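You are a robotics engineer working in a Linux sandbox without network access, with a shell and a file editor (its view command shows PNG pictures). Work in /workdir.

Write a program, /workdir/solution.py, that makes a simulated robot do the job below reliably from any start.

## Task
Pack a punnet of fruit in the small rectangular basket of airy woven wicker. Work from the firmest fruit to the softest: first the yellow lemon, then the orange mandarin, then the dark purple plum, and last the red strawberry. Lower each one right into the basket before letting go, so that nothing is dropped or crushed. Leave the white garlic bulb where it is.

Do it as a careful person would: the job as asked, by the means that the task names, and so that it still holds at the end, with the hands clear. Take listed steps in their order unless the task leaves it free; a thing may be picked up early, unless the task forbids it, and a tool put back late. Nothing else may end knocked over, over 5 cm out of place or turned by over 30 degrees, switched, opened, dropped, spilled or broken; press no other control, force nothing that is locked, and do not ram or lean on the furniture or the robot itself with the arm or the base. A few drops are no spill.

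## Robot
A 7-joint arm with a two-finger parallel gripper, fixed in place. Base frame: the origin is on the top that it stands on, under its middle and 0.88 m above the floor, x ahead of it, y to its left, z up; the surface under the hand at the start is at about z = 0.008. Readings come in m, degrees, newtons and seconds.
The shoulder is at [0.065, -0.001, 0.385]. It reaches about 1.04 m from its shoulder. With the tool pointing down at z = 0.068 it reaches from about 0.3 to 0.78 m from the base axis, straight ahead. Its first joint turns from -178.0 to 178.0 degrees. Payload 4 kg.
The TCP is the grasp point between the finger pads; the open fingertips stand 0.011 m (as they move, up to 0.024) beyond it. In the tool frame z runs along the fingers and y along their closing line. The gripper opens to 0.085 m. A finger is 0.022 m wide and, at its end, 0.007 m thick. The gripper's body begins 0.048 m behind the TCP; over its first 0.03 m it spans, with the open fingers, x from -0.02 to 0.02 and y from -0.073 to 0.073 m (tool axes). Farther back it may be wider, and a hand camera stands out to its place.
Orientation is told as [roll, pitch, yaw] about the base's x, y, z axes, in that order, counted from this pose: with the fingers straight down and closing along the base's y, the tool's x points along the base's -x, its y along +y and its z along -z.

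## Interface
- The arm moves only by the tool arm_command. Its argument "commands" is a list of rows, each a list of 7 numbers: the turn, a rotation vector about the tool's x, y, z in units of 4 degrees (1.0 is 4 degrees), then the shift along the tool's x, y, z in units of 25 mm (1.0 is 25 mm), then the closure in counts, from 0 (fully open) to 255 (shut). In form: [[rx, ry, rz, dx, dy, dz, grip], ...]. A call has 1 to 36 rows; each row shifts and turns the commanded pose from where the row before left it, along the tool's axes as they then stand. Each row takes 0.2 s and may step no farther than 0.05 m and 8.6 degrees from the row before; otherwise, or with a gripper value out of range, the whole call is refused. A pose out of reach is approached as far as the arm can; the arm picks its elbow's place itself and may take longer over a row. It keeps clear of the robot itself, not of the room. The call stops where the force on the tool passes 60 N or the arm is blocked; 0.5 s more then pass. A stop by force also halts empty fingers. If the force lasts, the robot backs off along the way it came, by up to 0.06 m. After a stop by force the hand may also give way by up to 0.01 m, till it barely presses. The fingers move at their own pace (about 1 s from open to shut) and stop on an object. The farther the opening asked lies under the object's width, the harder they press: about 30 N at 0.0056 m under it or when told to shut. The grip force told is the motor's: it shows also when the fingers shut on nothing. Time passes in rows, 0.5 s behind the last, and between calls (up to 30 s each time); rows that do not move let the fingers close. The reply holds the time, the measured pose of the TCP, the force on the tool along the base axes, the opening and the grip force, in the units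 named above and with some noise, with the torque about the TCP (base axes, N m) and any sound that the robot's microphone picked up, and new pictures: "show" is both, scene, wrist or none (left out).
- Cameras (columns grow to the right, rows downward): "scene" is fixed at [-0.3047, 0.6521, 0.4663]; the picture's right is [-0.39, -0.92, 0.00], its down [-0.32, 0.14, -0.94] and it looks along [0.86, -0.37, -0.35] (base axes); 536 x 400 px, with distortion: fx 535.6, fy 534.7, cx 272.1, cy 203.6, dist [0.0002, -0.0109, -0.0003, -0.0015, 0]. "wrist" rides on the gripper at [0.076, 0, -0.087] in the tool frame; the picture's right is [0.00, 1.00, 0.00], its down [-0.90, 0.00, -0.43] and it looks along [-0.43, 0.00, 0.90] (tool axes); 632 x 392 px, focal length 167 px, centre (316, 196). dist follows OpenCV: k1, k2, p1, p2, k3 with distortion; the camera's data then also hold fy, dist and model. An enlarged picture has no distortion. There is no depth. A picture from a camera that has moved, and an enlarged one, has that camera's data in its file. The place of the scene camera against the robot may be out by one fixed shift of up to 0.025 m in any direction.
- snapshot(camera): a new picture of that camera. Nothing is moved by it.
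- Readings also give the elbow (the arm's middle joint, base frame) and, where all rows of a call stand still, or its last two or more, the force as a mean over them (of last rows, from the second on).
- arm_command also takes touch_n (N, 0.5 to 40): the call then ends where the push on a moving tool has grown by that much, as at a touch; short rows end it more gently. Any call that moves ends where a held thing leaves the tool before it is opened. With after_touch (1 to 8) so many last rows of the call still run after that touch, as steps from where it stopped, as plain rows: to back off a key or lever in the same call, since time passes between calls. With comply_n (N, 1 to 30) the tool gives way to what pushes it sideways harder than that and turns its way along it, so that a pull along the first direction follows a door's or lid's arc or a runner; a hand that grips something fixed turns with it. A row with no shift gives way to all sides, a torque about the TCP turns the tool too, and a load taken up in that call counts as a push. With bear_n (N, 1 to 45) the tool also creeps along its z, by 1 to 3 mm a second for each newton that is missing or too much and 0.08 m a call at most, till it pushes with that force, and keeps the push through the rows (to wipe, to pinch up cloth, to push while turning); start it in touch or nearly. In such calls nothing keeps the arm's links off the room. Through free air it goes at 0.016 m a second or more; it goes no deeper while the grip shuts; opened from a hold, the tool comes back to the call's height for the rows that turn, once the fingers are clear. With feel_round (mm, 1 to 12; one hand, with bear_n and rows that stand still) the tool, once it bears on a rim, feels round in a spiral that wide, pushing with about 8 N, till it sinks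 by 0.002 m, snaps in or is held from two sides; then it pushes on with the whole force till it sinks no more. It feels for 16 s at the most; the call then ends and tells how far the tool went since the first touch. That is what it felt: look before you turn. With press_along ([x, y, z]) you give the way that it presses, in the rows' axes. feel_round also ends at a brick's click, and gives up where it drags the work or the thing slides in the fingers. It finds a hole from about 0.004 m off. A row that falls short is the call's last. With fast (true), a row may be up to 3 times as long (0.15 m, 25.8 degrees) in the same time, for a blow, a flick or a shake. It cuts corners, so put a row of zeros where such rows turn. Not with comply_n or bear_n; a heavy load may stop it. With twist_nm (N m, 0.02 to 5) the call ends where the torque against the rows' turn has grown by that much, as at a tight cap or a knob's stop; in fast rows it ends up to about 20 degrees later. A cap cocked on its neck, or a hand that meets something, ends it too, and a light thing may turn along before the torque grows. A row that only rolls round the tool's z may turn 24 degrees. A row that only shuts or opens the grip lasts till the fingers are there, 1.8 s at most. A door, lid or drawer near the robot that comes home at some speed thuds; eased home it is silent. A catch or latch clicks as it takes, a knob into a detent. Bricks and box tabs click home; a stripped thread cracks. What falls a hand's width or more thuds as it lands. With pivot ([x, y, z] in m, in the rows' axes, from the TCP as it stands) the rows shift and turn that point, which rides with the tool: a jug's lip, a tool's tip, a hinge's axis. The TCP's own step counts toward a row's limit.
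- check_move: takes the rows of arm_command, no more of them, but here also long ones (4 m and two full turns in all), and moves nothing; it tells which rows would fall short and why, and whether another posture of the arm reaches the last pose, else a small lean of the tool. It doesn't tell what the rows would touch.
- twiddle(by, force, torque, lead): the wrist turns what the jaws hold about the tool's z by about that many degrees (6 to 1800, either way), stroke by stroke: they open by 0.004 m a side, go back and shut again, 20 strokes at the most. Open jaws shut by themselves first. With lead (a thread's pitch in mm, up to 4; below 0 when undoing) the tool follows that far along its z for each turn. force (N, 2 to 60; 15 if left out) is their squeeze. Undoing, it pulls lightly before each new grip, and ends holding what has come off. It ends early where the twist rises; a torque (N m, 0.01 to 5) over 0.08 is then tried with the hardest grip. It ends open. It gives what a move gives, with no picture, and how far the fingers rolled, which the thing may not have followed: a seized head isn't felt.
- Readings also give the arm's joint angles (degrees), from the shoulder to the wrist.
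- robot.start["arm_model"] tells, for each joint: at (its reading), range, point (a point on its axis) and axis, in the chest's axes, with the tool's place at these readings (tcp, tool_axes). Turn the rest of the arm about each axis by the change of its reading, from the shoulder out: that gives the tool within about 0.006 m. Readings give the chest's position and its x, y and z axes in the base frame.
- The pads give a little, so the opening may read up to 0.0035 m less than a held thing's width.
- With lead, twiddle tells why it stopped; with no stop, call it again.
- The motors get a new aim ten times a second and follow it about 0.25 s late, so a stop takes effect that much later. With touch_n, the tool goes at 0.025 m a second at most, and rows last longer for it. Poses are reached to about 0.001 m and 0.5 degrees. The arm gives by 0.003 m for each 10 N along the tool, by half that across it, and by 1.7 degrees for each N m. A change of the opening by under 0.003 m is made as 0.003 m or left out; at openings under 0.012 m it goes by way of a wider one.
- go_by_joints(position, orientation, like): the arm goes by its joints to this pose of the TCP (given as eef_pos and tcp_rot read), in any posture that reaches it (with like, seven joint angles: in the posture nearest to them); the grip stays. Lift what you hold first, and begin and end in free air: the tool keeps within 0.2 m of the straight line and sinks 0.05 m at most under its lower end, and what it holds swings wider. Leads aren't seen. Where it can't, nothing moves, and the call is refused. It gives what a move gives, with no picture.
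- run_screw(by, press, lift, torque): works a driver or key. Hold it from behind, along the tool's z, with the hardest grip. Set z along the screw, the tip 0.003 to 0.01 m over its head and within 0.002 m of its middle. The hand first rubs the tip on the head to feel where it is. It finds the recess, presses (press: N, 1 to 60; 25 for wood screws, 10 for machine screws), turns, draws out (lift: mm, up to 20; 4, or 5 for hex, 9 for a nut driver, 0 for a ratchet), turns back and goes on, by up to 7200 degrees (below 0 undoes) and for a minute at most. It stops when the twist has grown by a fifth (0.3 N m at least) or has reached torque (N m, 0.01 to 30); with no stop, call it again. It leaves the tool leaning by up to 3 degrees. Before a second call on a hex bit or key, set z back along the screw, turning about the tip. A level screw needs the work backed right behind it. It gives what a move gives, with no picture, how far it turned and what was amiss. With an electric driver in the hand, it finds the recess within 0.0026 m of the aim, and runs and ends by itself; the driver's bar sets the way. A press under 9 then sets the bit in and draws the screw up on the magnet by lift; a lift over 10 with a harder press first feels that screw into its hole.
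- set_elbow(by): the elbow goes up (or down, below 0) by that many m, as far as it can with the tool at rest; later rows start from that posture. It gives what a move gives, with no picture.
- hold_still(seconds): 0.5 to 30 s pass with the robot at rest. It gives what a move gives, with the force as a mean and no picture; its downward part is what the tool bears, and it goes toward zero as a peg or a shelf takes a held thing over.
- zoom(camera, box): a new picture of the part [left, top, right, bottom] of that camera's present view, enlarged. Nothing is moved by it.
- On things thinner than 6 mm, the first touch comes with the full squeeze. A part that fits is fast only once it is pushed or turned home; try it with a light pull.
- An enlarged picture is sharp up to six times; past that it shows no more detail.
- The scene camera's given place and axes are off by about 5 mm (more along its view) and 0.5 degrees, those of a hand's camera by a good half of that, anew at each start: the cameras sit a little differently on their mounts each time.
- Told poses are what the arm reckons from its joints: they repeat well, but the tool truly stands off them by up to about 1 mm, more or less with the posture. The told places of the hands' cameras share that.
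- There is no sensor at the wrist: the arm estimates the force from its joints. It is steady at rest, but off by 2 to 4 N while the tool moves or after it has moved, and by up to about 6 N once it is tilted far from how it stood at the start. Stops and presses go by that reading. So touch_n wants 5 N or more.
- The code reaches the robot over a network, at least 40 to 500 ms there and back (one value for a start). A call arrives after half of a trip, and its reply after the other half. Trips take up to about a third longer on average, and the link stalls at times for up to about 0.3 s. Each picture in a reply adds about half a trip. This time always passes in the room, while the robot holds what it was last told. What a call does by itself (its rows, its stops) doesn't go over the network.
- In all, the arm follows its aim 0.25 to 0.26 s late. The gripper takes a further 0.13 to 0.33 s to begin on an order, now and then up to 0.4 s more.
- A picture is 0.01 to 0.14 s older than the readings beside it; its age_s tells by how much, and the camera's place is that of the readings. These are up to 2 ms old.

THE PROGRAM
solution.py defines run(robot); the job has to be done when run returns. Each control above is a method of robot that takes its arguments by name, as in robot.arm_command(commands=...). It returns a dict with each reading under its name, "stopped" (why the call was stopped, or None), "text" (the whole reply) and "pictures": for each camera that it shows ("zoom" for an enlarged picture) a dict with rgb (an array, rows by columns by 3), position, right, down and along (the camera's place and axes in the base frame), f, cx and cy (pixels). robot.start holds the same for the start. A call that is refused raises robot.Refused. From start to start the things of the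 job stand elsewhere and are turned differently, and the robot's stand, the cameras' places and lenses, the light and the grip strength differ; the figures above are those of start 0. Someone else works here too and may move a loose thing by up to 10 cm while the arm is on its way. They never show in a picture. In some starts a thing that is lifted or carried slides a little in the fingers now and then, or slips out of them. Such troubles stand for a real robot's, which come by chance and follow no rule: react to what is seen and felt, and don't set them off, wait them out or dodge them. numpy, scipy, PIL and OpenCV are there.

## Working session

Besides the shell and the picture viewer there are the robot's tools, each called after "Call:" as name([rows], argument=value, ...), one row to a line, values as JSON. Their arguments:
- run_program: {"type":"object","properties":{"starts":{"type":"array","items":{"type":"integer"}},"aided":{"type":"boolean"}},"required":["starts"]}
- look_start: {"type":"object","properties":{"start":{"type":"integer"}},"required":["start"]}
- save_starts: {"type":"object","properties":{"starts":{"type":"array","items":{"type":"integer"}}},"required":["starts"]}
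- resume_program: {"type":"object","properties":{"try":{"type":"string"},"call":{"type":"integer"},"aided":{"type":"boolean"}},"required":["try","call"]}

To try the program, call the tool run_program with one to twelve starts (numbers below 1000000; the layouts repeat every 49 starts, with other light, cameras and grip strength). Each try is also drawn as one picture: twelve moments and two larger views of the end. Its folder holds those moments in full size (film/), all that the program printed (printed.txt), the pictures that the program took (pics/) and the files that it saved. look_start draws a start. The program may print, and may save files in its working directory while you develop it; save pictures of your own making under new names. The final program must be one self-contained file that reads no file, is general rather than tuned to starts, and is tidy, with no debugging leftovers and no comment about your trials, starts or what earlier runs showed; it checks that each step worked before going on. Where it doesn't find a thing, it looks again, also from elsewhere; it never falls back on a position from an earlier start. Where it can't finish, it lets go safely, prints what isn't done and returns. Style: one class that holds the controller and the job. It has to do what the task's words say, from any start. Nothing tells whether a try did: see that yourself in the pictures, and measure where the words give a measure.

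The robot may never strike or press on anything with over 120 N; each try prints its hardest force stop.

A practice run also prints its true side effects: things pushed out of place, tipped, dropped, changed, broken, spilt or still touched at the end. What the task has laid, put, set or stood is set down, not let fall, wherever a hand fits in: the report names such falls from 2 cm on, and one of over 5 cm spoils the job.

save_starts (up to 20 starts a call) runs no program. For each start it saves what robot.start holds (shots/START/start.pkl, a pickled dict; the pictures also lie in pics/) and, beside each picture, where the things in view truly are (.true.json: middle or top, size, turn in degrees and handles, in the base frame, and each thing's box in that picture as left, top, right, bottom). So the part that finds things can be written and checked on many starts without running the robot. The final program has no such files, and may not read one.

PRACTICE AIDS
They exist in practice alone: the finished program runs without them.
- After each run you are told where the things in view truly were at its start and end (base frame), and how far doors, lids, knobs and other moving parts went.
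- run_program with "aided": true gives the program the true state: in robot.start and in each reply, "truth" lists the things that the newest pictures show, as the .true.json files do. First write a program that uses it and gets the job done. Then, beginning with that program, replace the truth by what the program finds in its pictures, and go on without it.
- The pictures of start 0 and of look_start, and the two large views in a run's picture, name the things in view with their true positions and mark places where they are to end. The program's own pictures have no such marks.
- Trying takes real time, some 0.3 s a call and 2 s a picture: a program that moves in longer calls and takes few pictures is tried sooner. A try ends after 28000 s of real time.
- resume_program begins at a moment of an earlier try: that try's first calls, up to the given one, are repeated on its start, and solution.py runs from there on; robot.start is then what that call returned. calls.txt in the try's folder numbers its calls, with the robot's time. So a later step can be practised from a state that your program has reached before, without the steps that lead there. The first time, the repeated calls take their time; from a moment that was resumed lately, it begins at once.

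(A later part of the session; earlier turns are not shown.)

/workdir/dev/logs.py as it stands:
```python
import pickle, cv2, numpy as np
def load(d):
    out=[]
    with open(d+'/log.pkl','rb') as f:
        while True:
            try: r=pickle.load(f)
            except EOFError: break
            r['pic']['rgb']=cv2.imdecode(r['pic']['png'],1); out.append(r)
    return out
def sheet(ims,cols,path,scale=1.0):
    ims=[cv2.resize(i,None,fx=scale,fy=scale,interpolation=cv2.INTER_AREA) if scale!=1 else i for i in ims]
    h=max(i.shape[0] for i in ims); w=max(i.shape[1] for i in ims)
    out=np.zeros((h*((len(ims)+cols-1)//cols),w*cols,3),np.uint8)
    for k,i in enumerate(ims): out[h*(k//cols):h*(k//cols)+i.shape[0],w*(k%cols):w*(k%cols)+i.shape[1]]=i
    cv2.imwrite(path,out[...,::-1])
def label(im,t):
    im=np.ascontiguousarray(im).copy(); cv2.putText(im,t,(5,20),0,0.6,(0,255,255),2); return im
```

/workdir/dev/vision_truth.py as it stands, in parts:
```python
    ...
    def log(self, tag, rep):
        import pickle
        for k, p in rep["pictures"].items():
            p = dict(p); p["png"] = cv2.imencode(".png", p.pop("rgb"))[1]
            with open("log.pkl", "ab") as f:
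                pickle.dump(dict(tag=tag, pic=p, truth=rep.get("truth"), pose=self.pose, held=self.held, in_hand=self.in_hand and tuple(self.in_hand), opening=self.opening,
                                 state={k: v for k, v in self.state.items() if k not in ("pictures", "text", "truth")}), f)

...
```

View /workdir/pics/m.png

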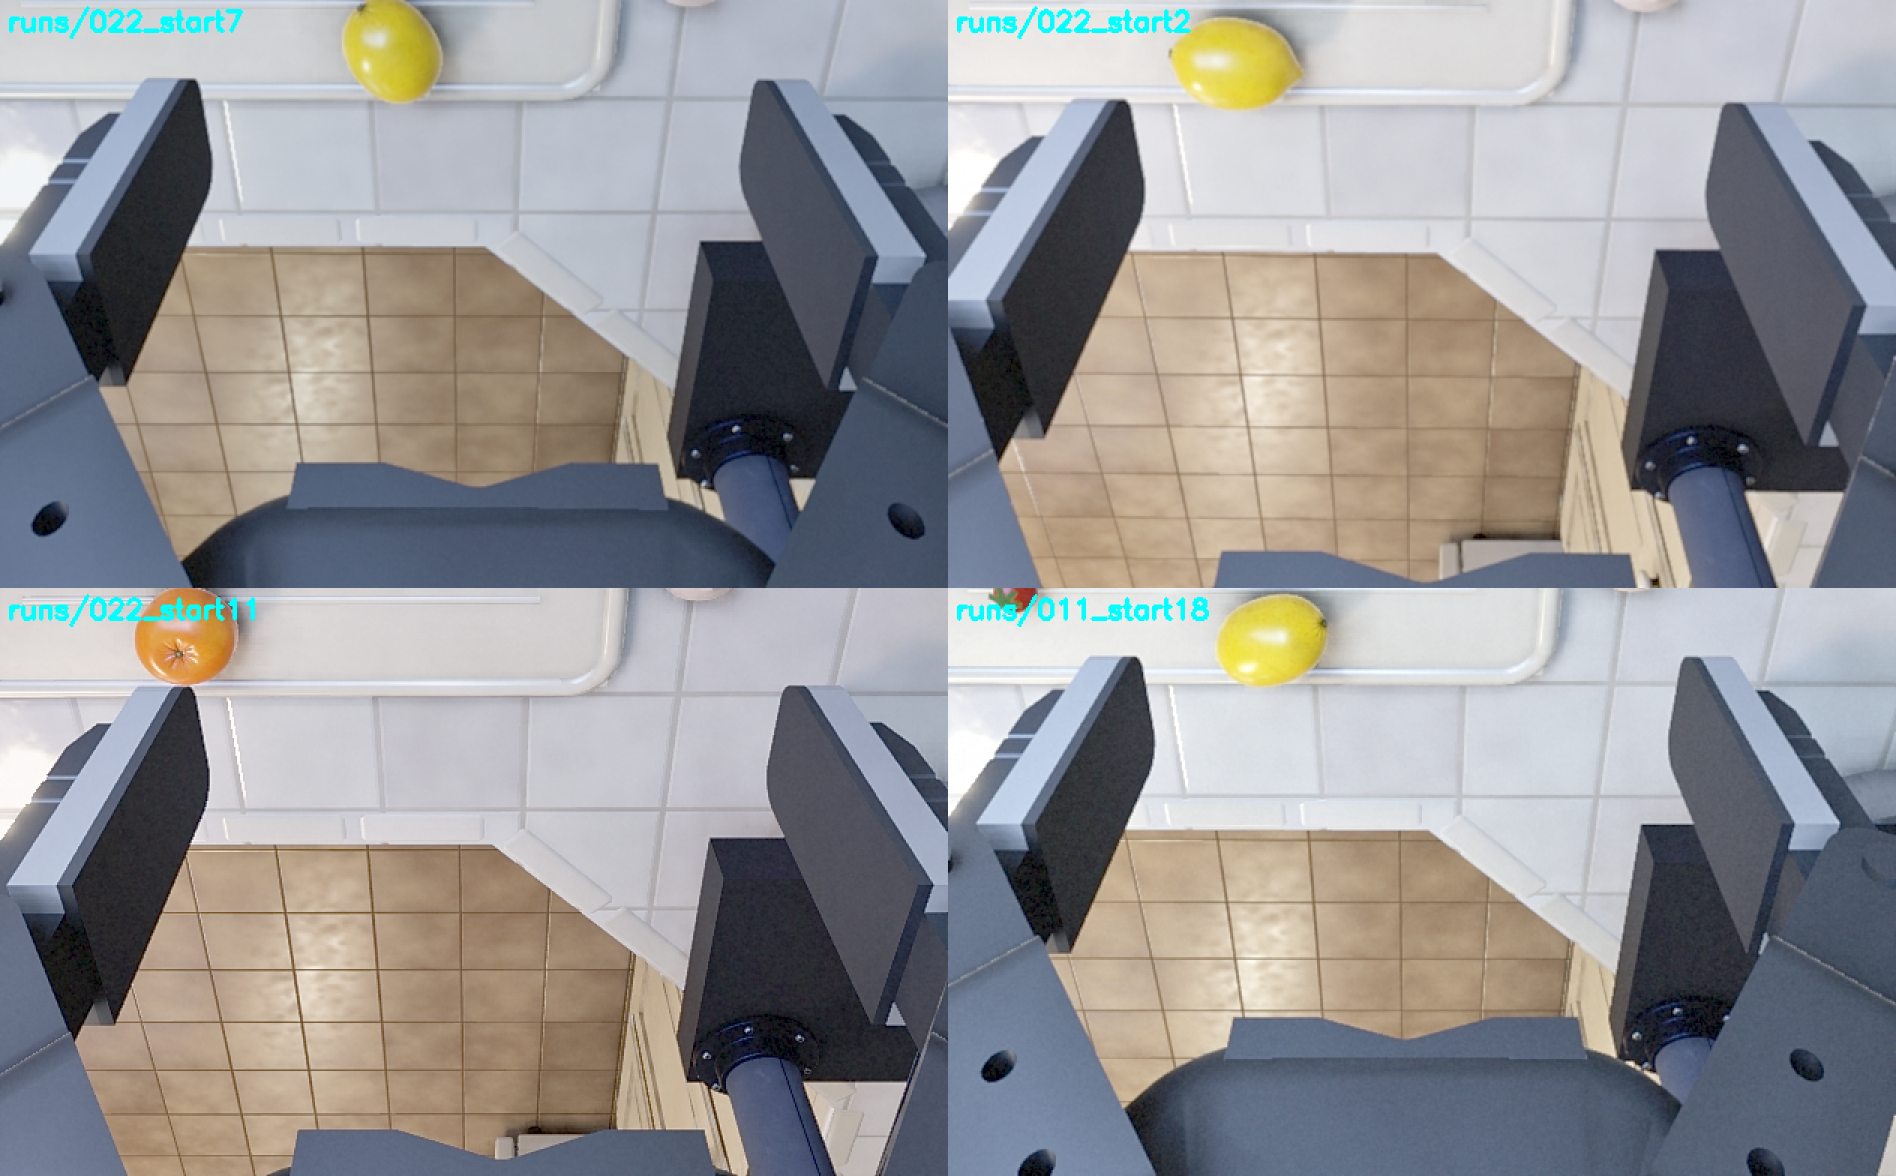

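```bash
cd /workdir; cat > dev/v0.py <<'E'
import sys,glob,pickle,os; sys.path.insert(0,'dev')
from logs import *
from scipy.spatial.transform import Rotation
from scipy.optimize import least_squares
DOWN=np.diag([-1.,1,-1])
dirs=sorted(glob.glob('runs/022_*')+glob.glob('runs/011_*')+['runs/009_start0'])
def tool(r):
    return Rotation.from_euler('xyz',r['state']['tcp_rot'],degrees=True).as_matrix()@DOWN, np.array(r['state']['eef_pos'])
def sample(im,px):
    sh=px.shape[:-1]; px=px.reshape(-1,px.shape[-2],2).astype(np.float32)
    return cv2.remap(im,px[...,0],px[...,1],cv2.INTER_LINEAR,borderValue=np.nan).reshape(sh+im.shape[2:])
E
cat > dev/x6.py <<'E'
from v0 import *
ims=[]
for d in dirs:
    L=load(d); r=[r for r in L if r['tag']=='cal'][0]; p=r['pic']
    T,t=tool(r); m=T.T@(p['position']-t); A=T.T@np.column_stack([p['right'],p['down'],p['along']])
    h=r['state']['grip_width']/2; tip=0.011
    pts=[];nr=[]
    for s in(-1,1):
        for x in np.linspace(-.007,.007,10): pts.append((x,s*h,tip)); nr.append((0,0,1))
        for z in np.linspace(.005,-.012,10): pts.append((-.011,s*h,z)); nr.append((-1,0,0))
    pts=np.array(pts);nr=np.array(nr,float)
    def pr(X,o):
        s=(X-m-o[...,None,:])@A; return p['f']*s[...,:2]/s[...,2:]+[p['cx'],p['cy']]-0.5
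    best=np.zeros(3)
    for step,sig in((.001,3),(.0003,1.5),(.0001,1)):
        g=np.log(cv2.GaussianBlur(p['rgb'].astype(np.float32).mean(2),(0,0),sig)+20) if step>.0002 else cv2.GaussianBlur(p['rgb'].astype(np.float32).mean(2),(0,0),sig)/100
        n=9 if step>.0005 else 5
        o=best+step*np.stack(np.meshgrid(*[np.arange(-n,n+1)]*3),-1).reshape(-1,3)
        e=max(step,.0004)
        sc=np.nan_to_num(sample(g,pr(pts+e*nr,o))-sample(g,pr(pts-e*nr,o))).mean(1)
        best=o[np.argmax(sc)]
    print(d,(m*1000).round(1),np.degrees(np.arctan2(-A[0,2],A[2,2])).round(1),(best*1000).round(1),sc.max().round(2))
    im=(255*(p['rgb']/255.)**0.5).astype(np.uint8)
    for q in pr(pts,best): cv2.circle(im,tuple(q.round().astype(int)),1,(255,0,0),-1)
    for X in ([(.0,y,-.048) for y in (-.018,.018)]+[(x,y,-.048) for y in (-.018,.018) for x in(-.012,.012)]):
        cv2.circle(im,tuple(pr(np.array([X]),best)[0].round().astype(int)),2,(0,255,0),-1)
    ims.append(im)
sheet(ims[:9],3,'pics/m.png')
E
cd /workdir; PYTHONPATH=dev python3 dev/x6.py
```

```text
Traceback (most recent call last):
  File "/workdir/dev/x6.py", line 1, in <module>
    from v0 import *
  File "/workdir/dev/v0.py", line 2, in <module>
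    from logs import *
  File "/workdir/dev/logs.py", line 1, in <module>
    import pickle, cv2, numpy as np
ModuleNotFoundError: No module named 'cv2'
```

View /workdir/pics/m.png

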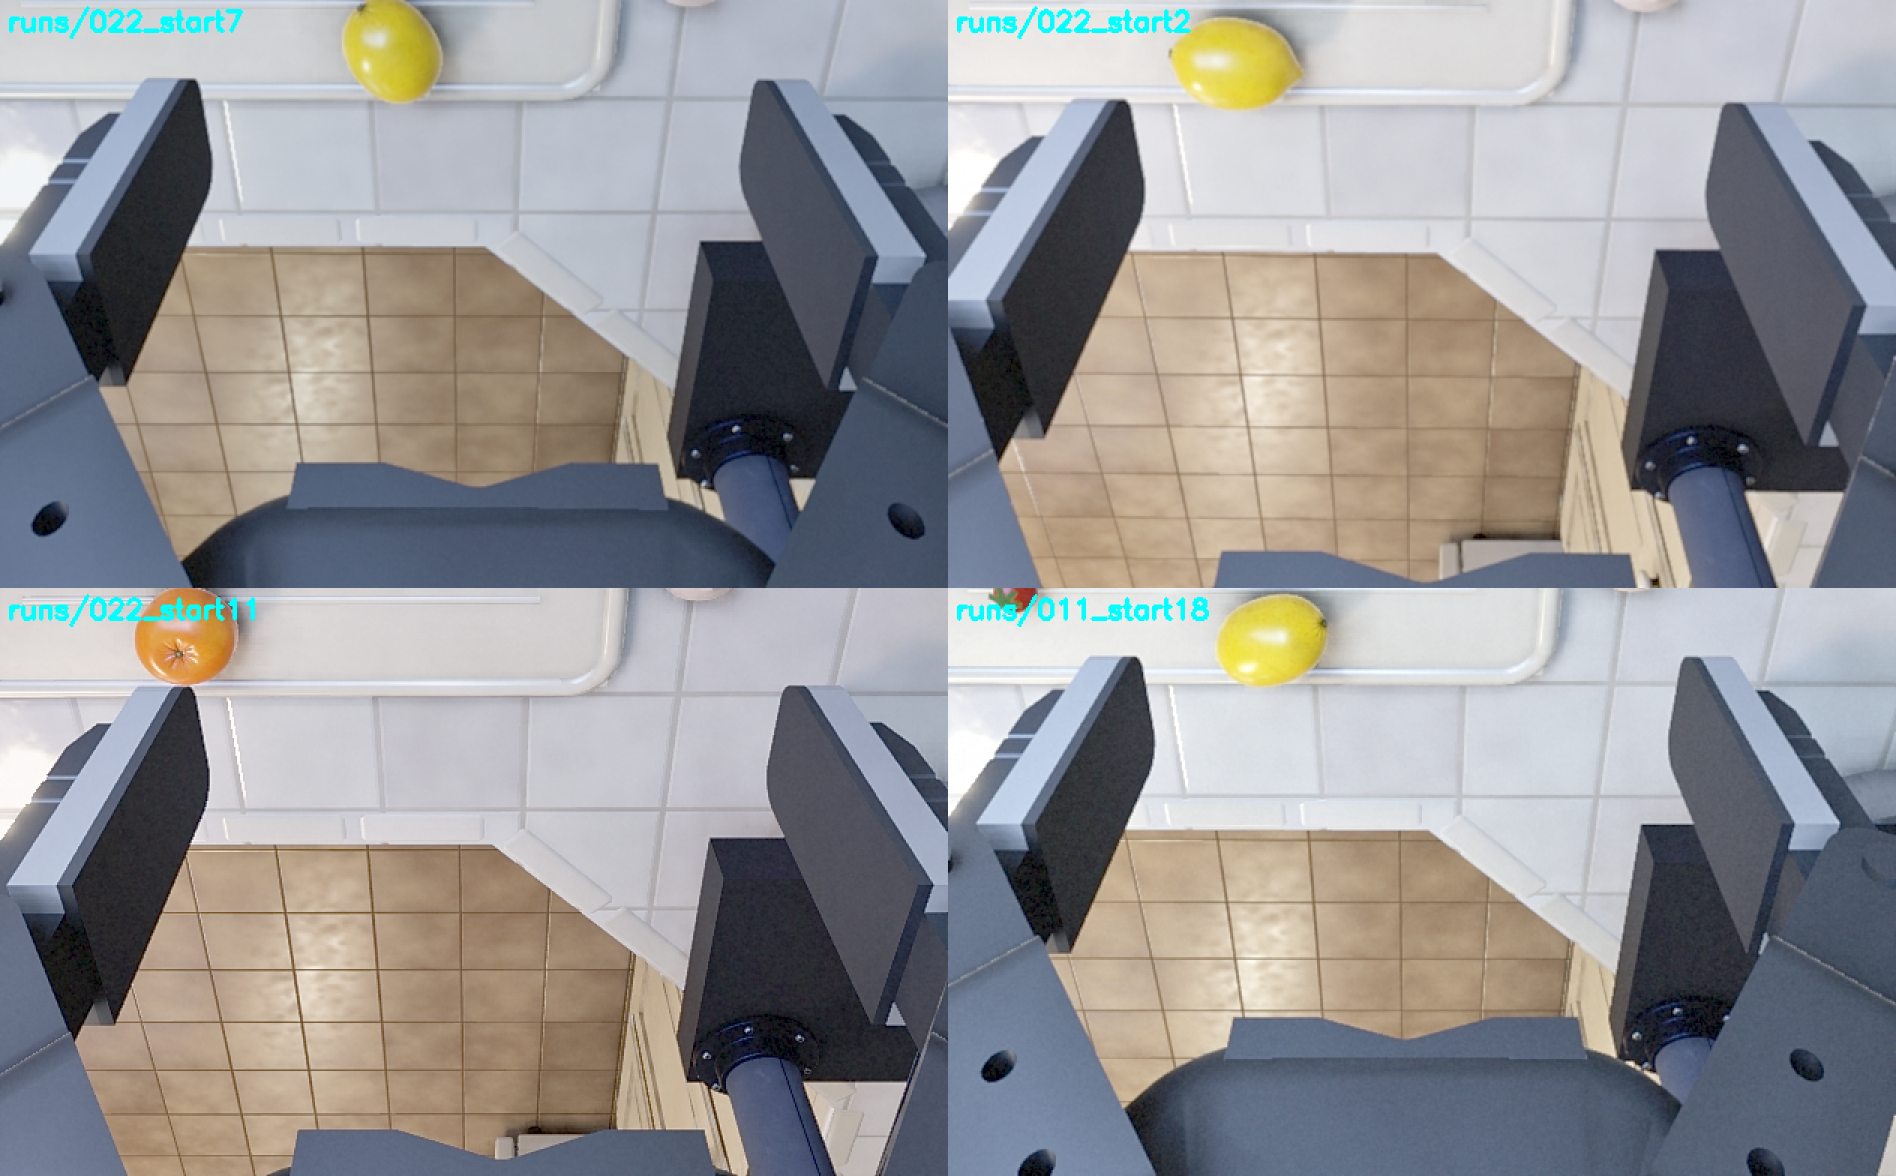

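```bash
cd /workdir; python3 dev/x6.py
```

```text
runs/009_start0 [ 76.6   0.4 -87.6] 25.5 [-4.1  1.1  4.9] 0.57
runs/011_start1 [ 76.1   0.1 -87.6] 25.5 [-1.   0.9  1.3] 0.58
runs/011_start12 [ 76.1  -0.7 -87.5] 25.5 [-1.9 -2.2  2.2] 0.51
runs/011_start18 [ 76.6   0.6 -87.5] 25.4 [ 1.4  1.1 -6.8] 0.63
runs/011_start3 [ 76.4  -0.2 -87.7] 25.5 [-0.5 -1.3 -5.1] 0.56
runs/011_start5 [ 77.    0.3 -87. ] 25.5 [-2.   1.7  4.2] 0.52
runs/011_start8 [ 76.8   0.  -87.5] 25.5 [ 2.  -1.5  1.6] 0.52
runs/022_start10 [ 75.8   0.2 -87.4] 25.4 [-0.3 -1.7  0.9] 0.59
runs/022_start11 [ 76.5  -0.3 -86.5] 25.6 [-0.2 -2.   2.9] 0.56
runs/022_start13 [ 76.2  -0.6 -87.6] 25.5 [-1.   0.5  4. ] 0.64
runs/022_start14 [ 76.4  -0.6 -87.7] 25.4 [ 1.1 -2.2 -4. ] 0.61
runs/022_start15 [ 76.6   0.2 -87.9] 25.5 [-0.6 -1.9 -2.8] 0.58
runs/022_start16 [ 76.7   0.4 -87.6] 25.5 [-0.9  0.   0.6] 0.51
runs/022_start17 [ 76.5   0.7 -87.8] 25.5 [ 3.8  0.7 -2.8] 0.39
runs/022_start2 [ 77.1   0.2 -87.5] 25.5 [-1.7 -0.9  4.6] 0.56
runs/022_start4 [ 76.5   0.5 -87.6] 25.5 [ 1.1 -3.8 -2.1] 0.51
runs/022_start6 [ 76.4  -0.2 -87.5] 25.5 [-4.5 -1.3  5.6] 0.58
runs/022_start7 [ 76.    0.2 -87.7] 25.5 [ 1.  -0.6 -2.4] 0.44
runs/022_start9 [ 76.1   0.8 -87.6] 25.4 [ 1.9 -1.8 -2.7] 0.39
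```

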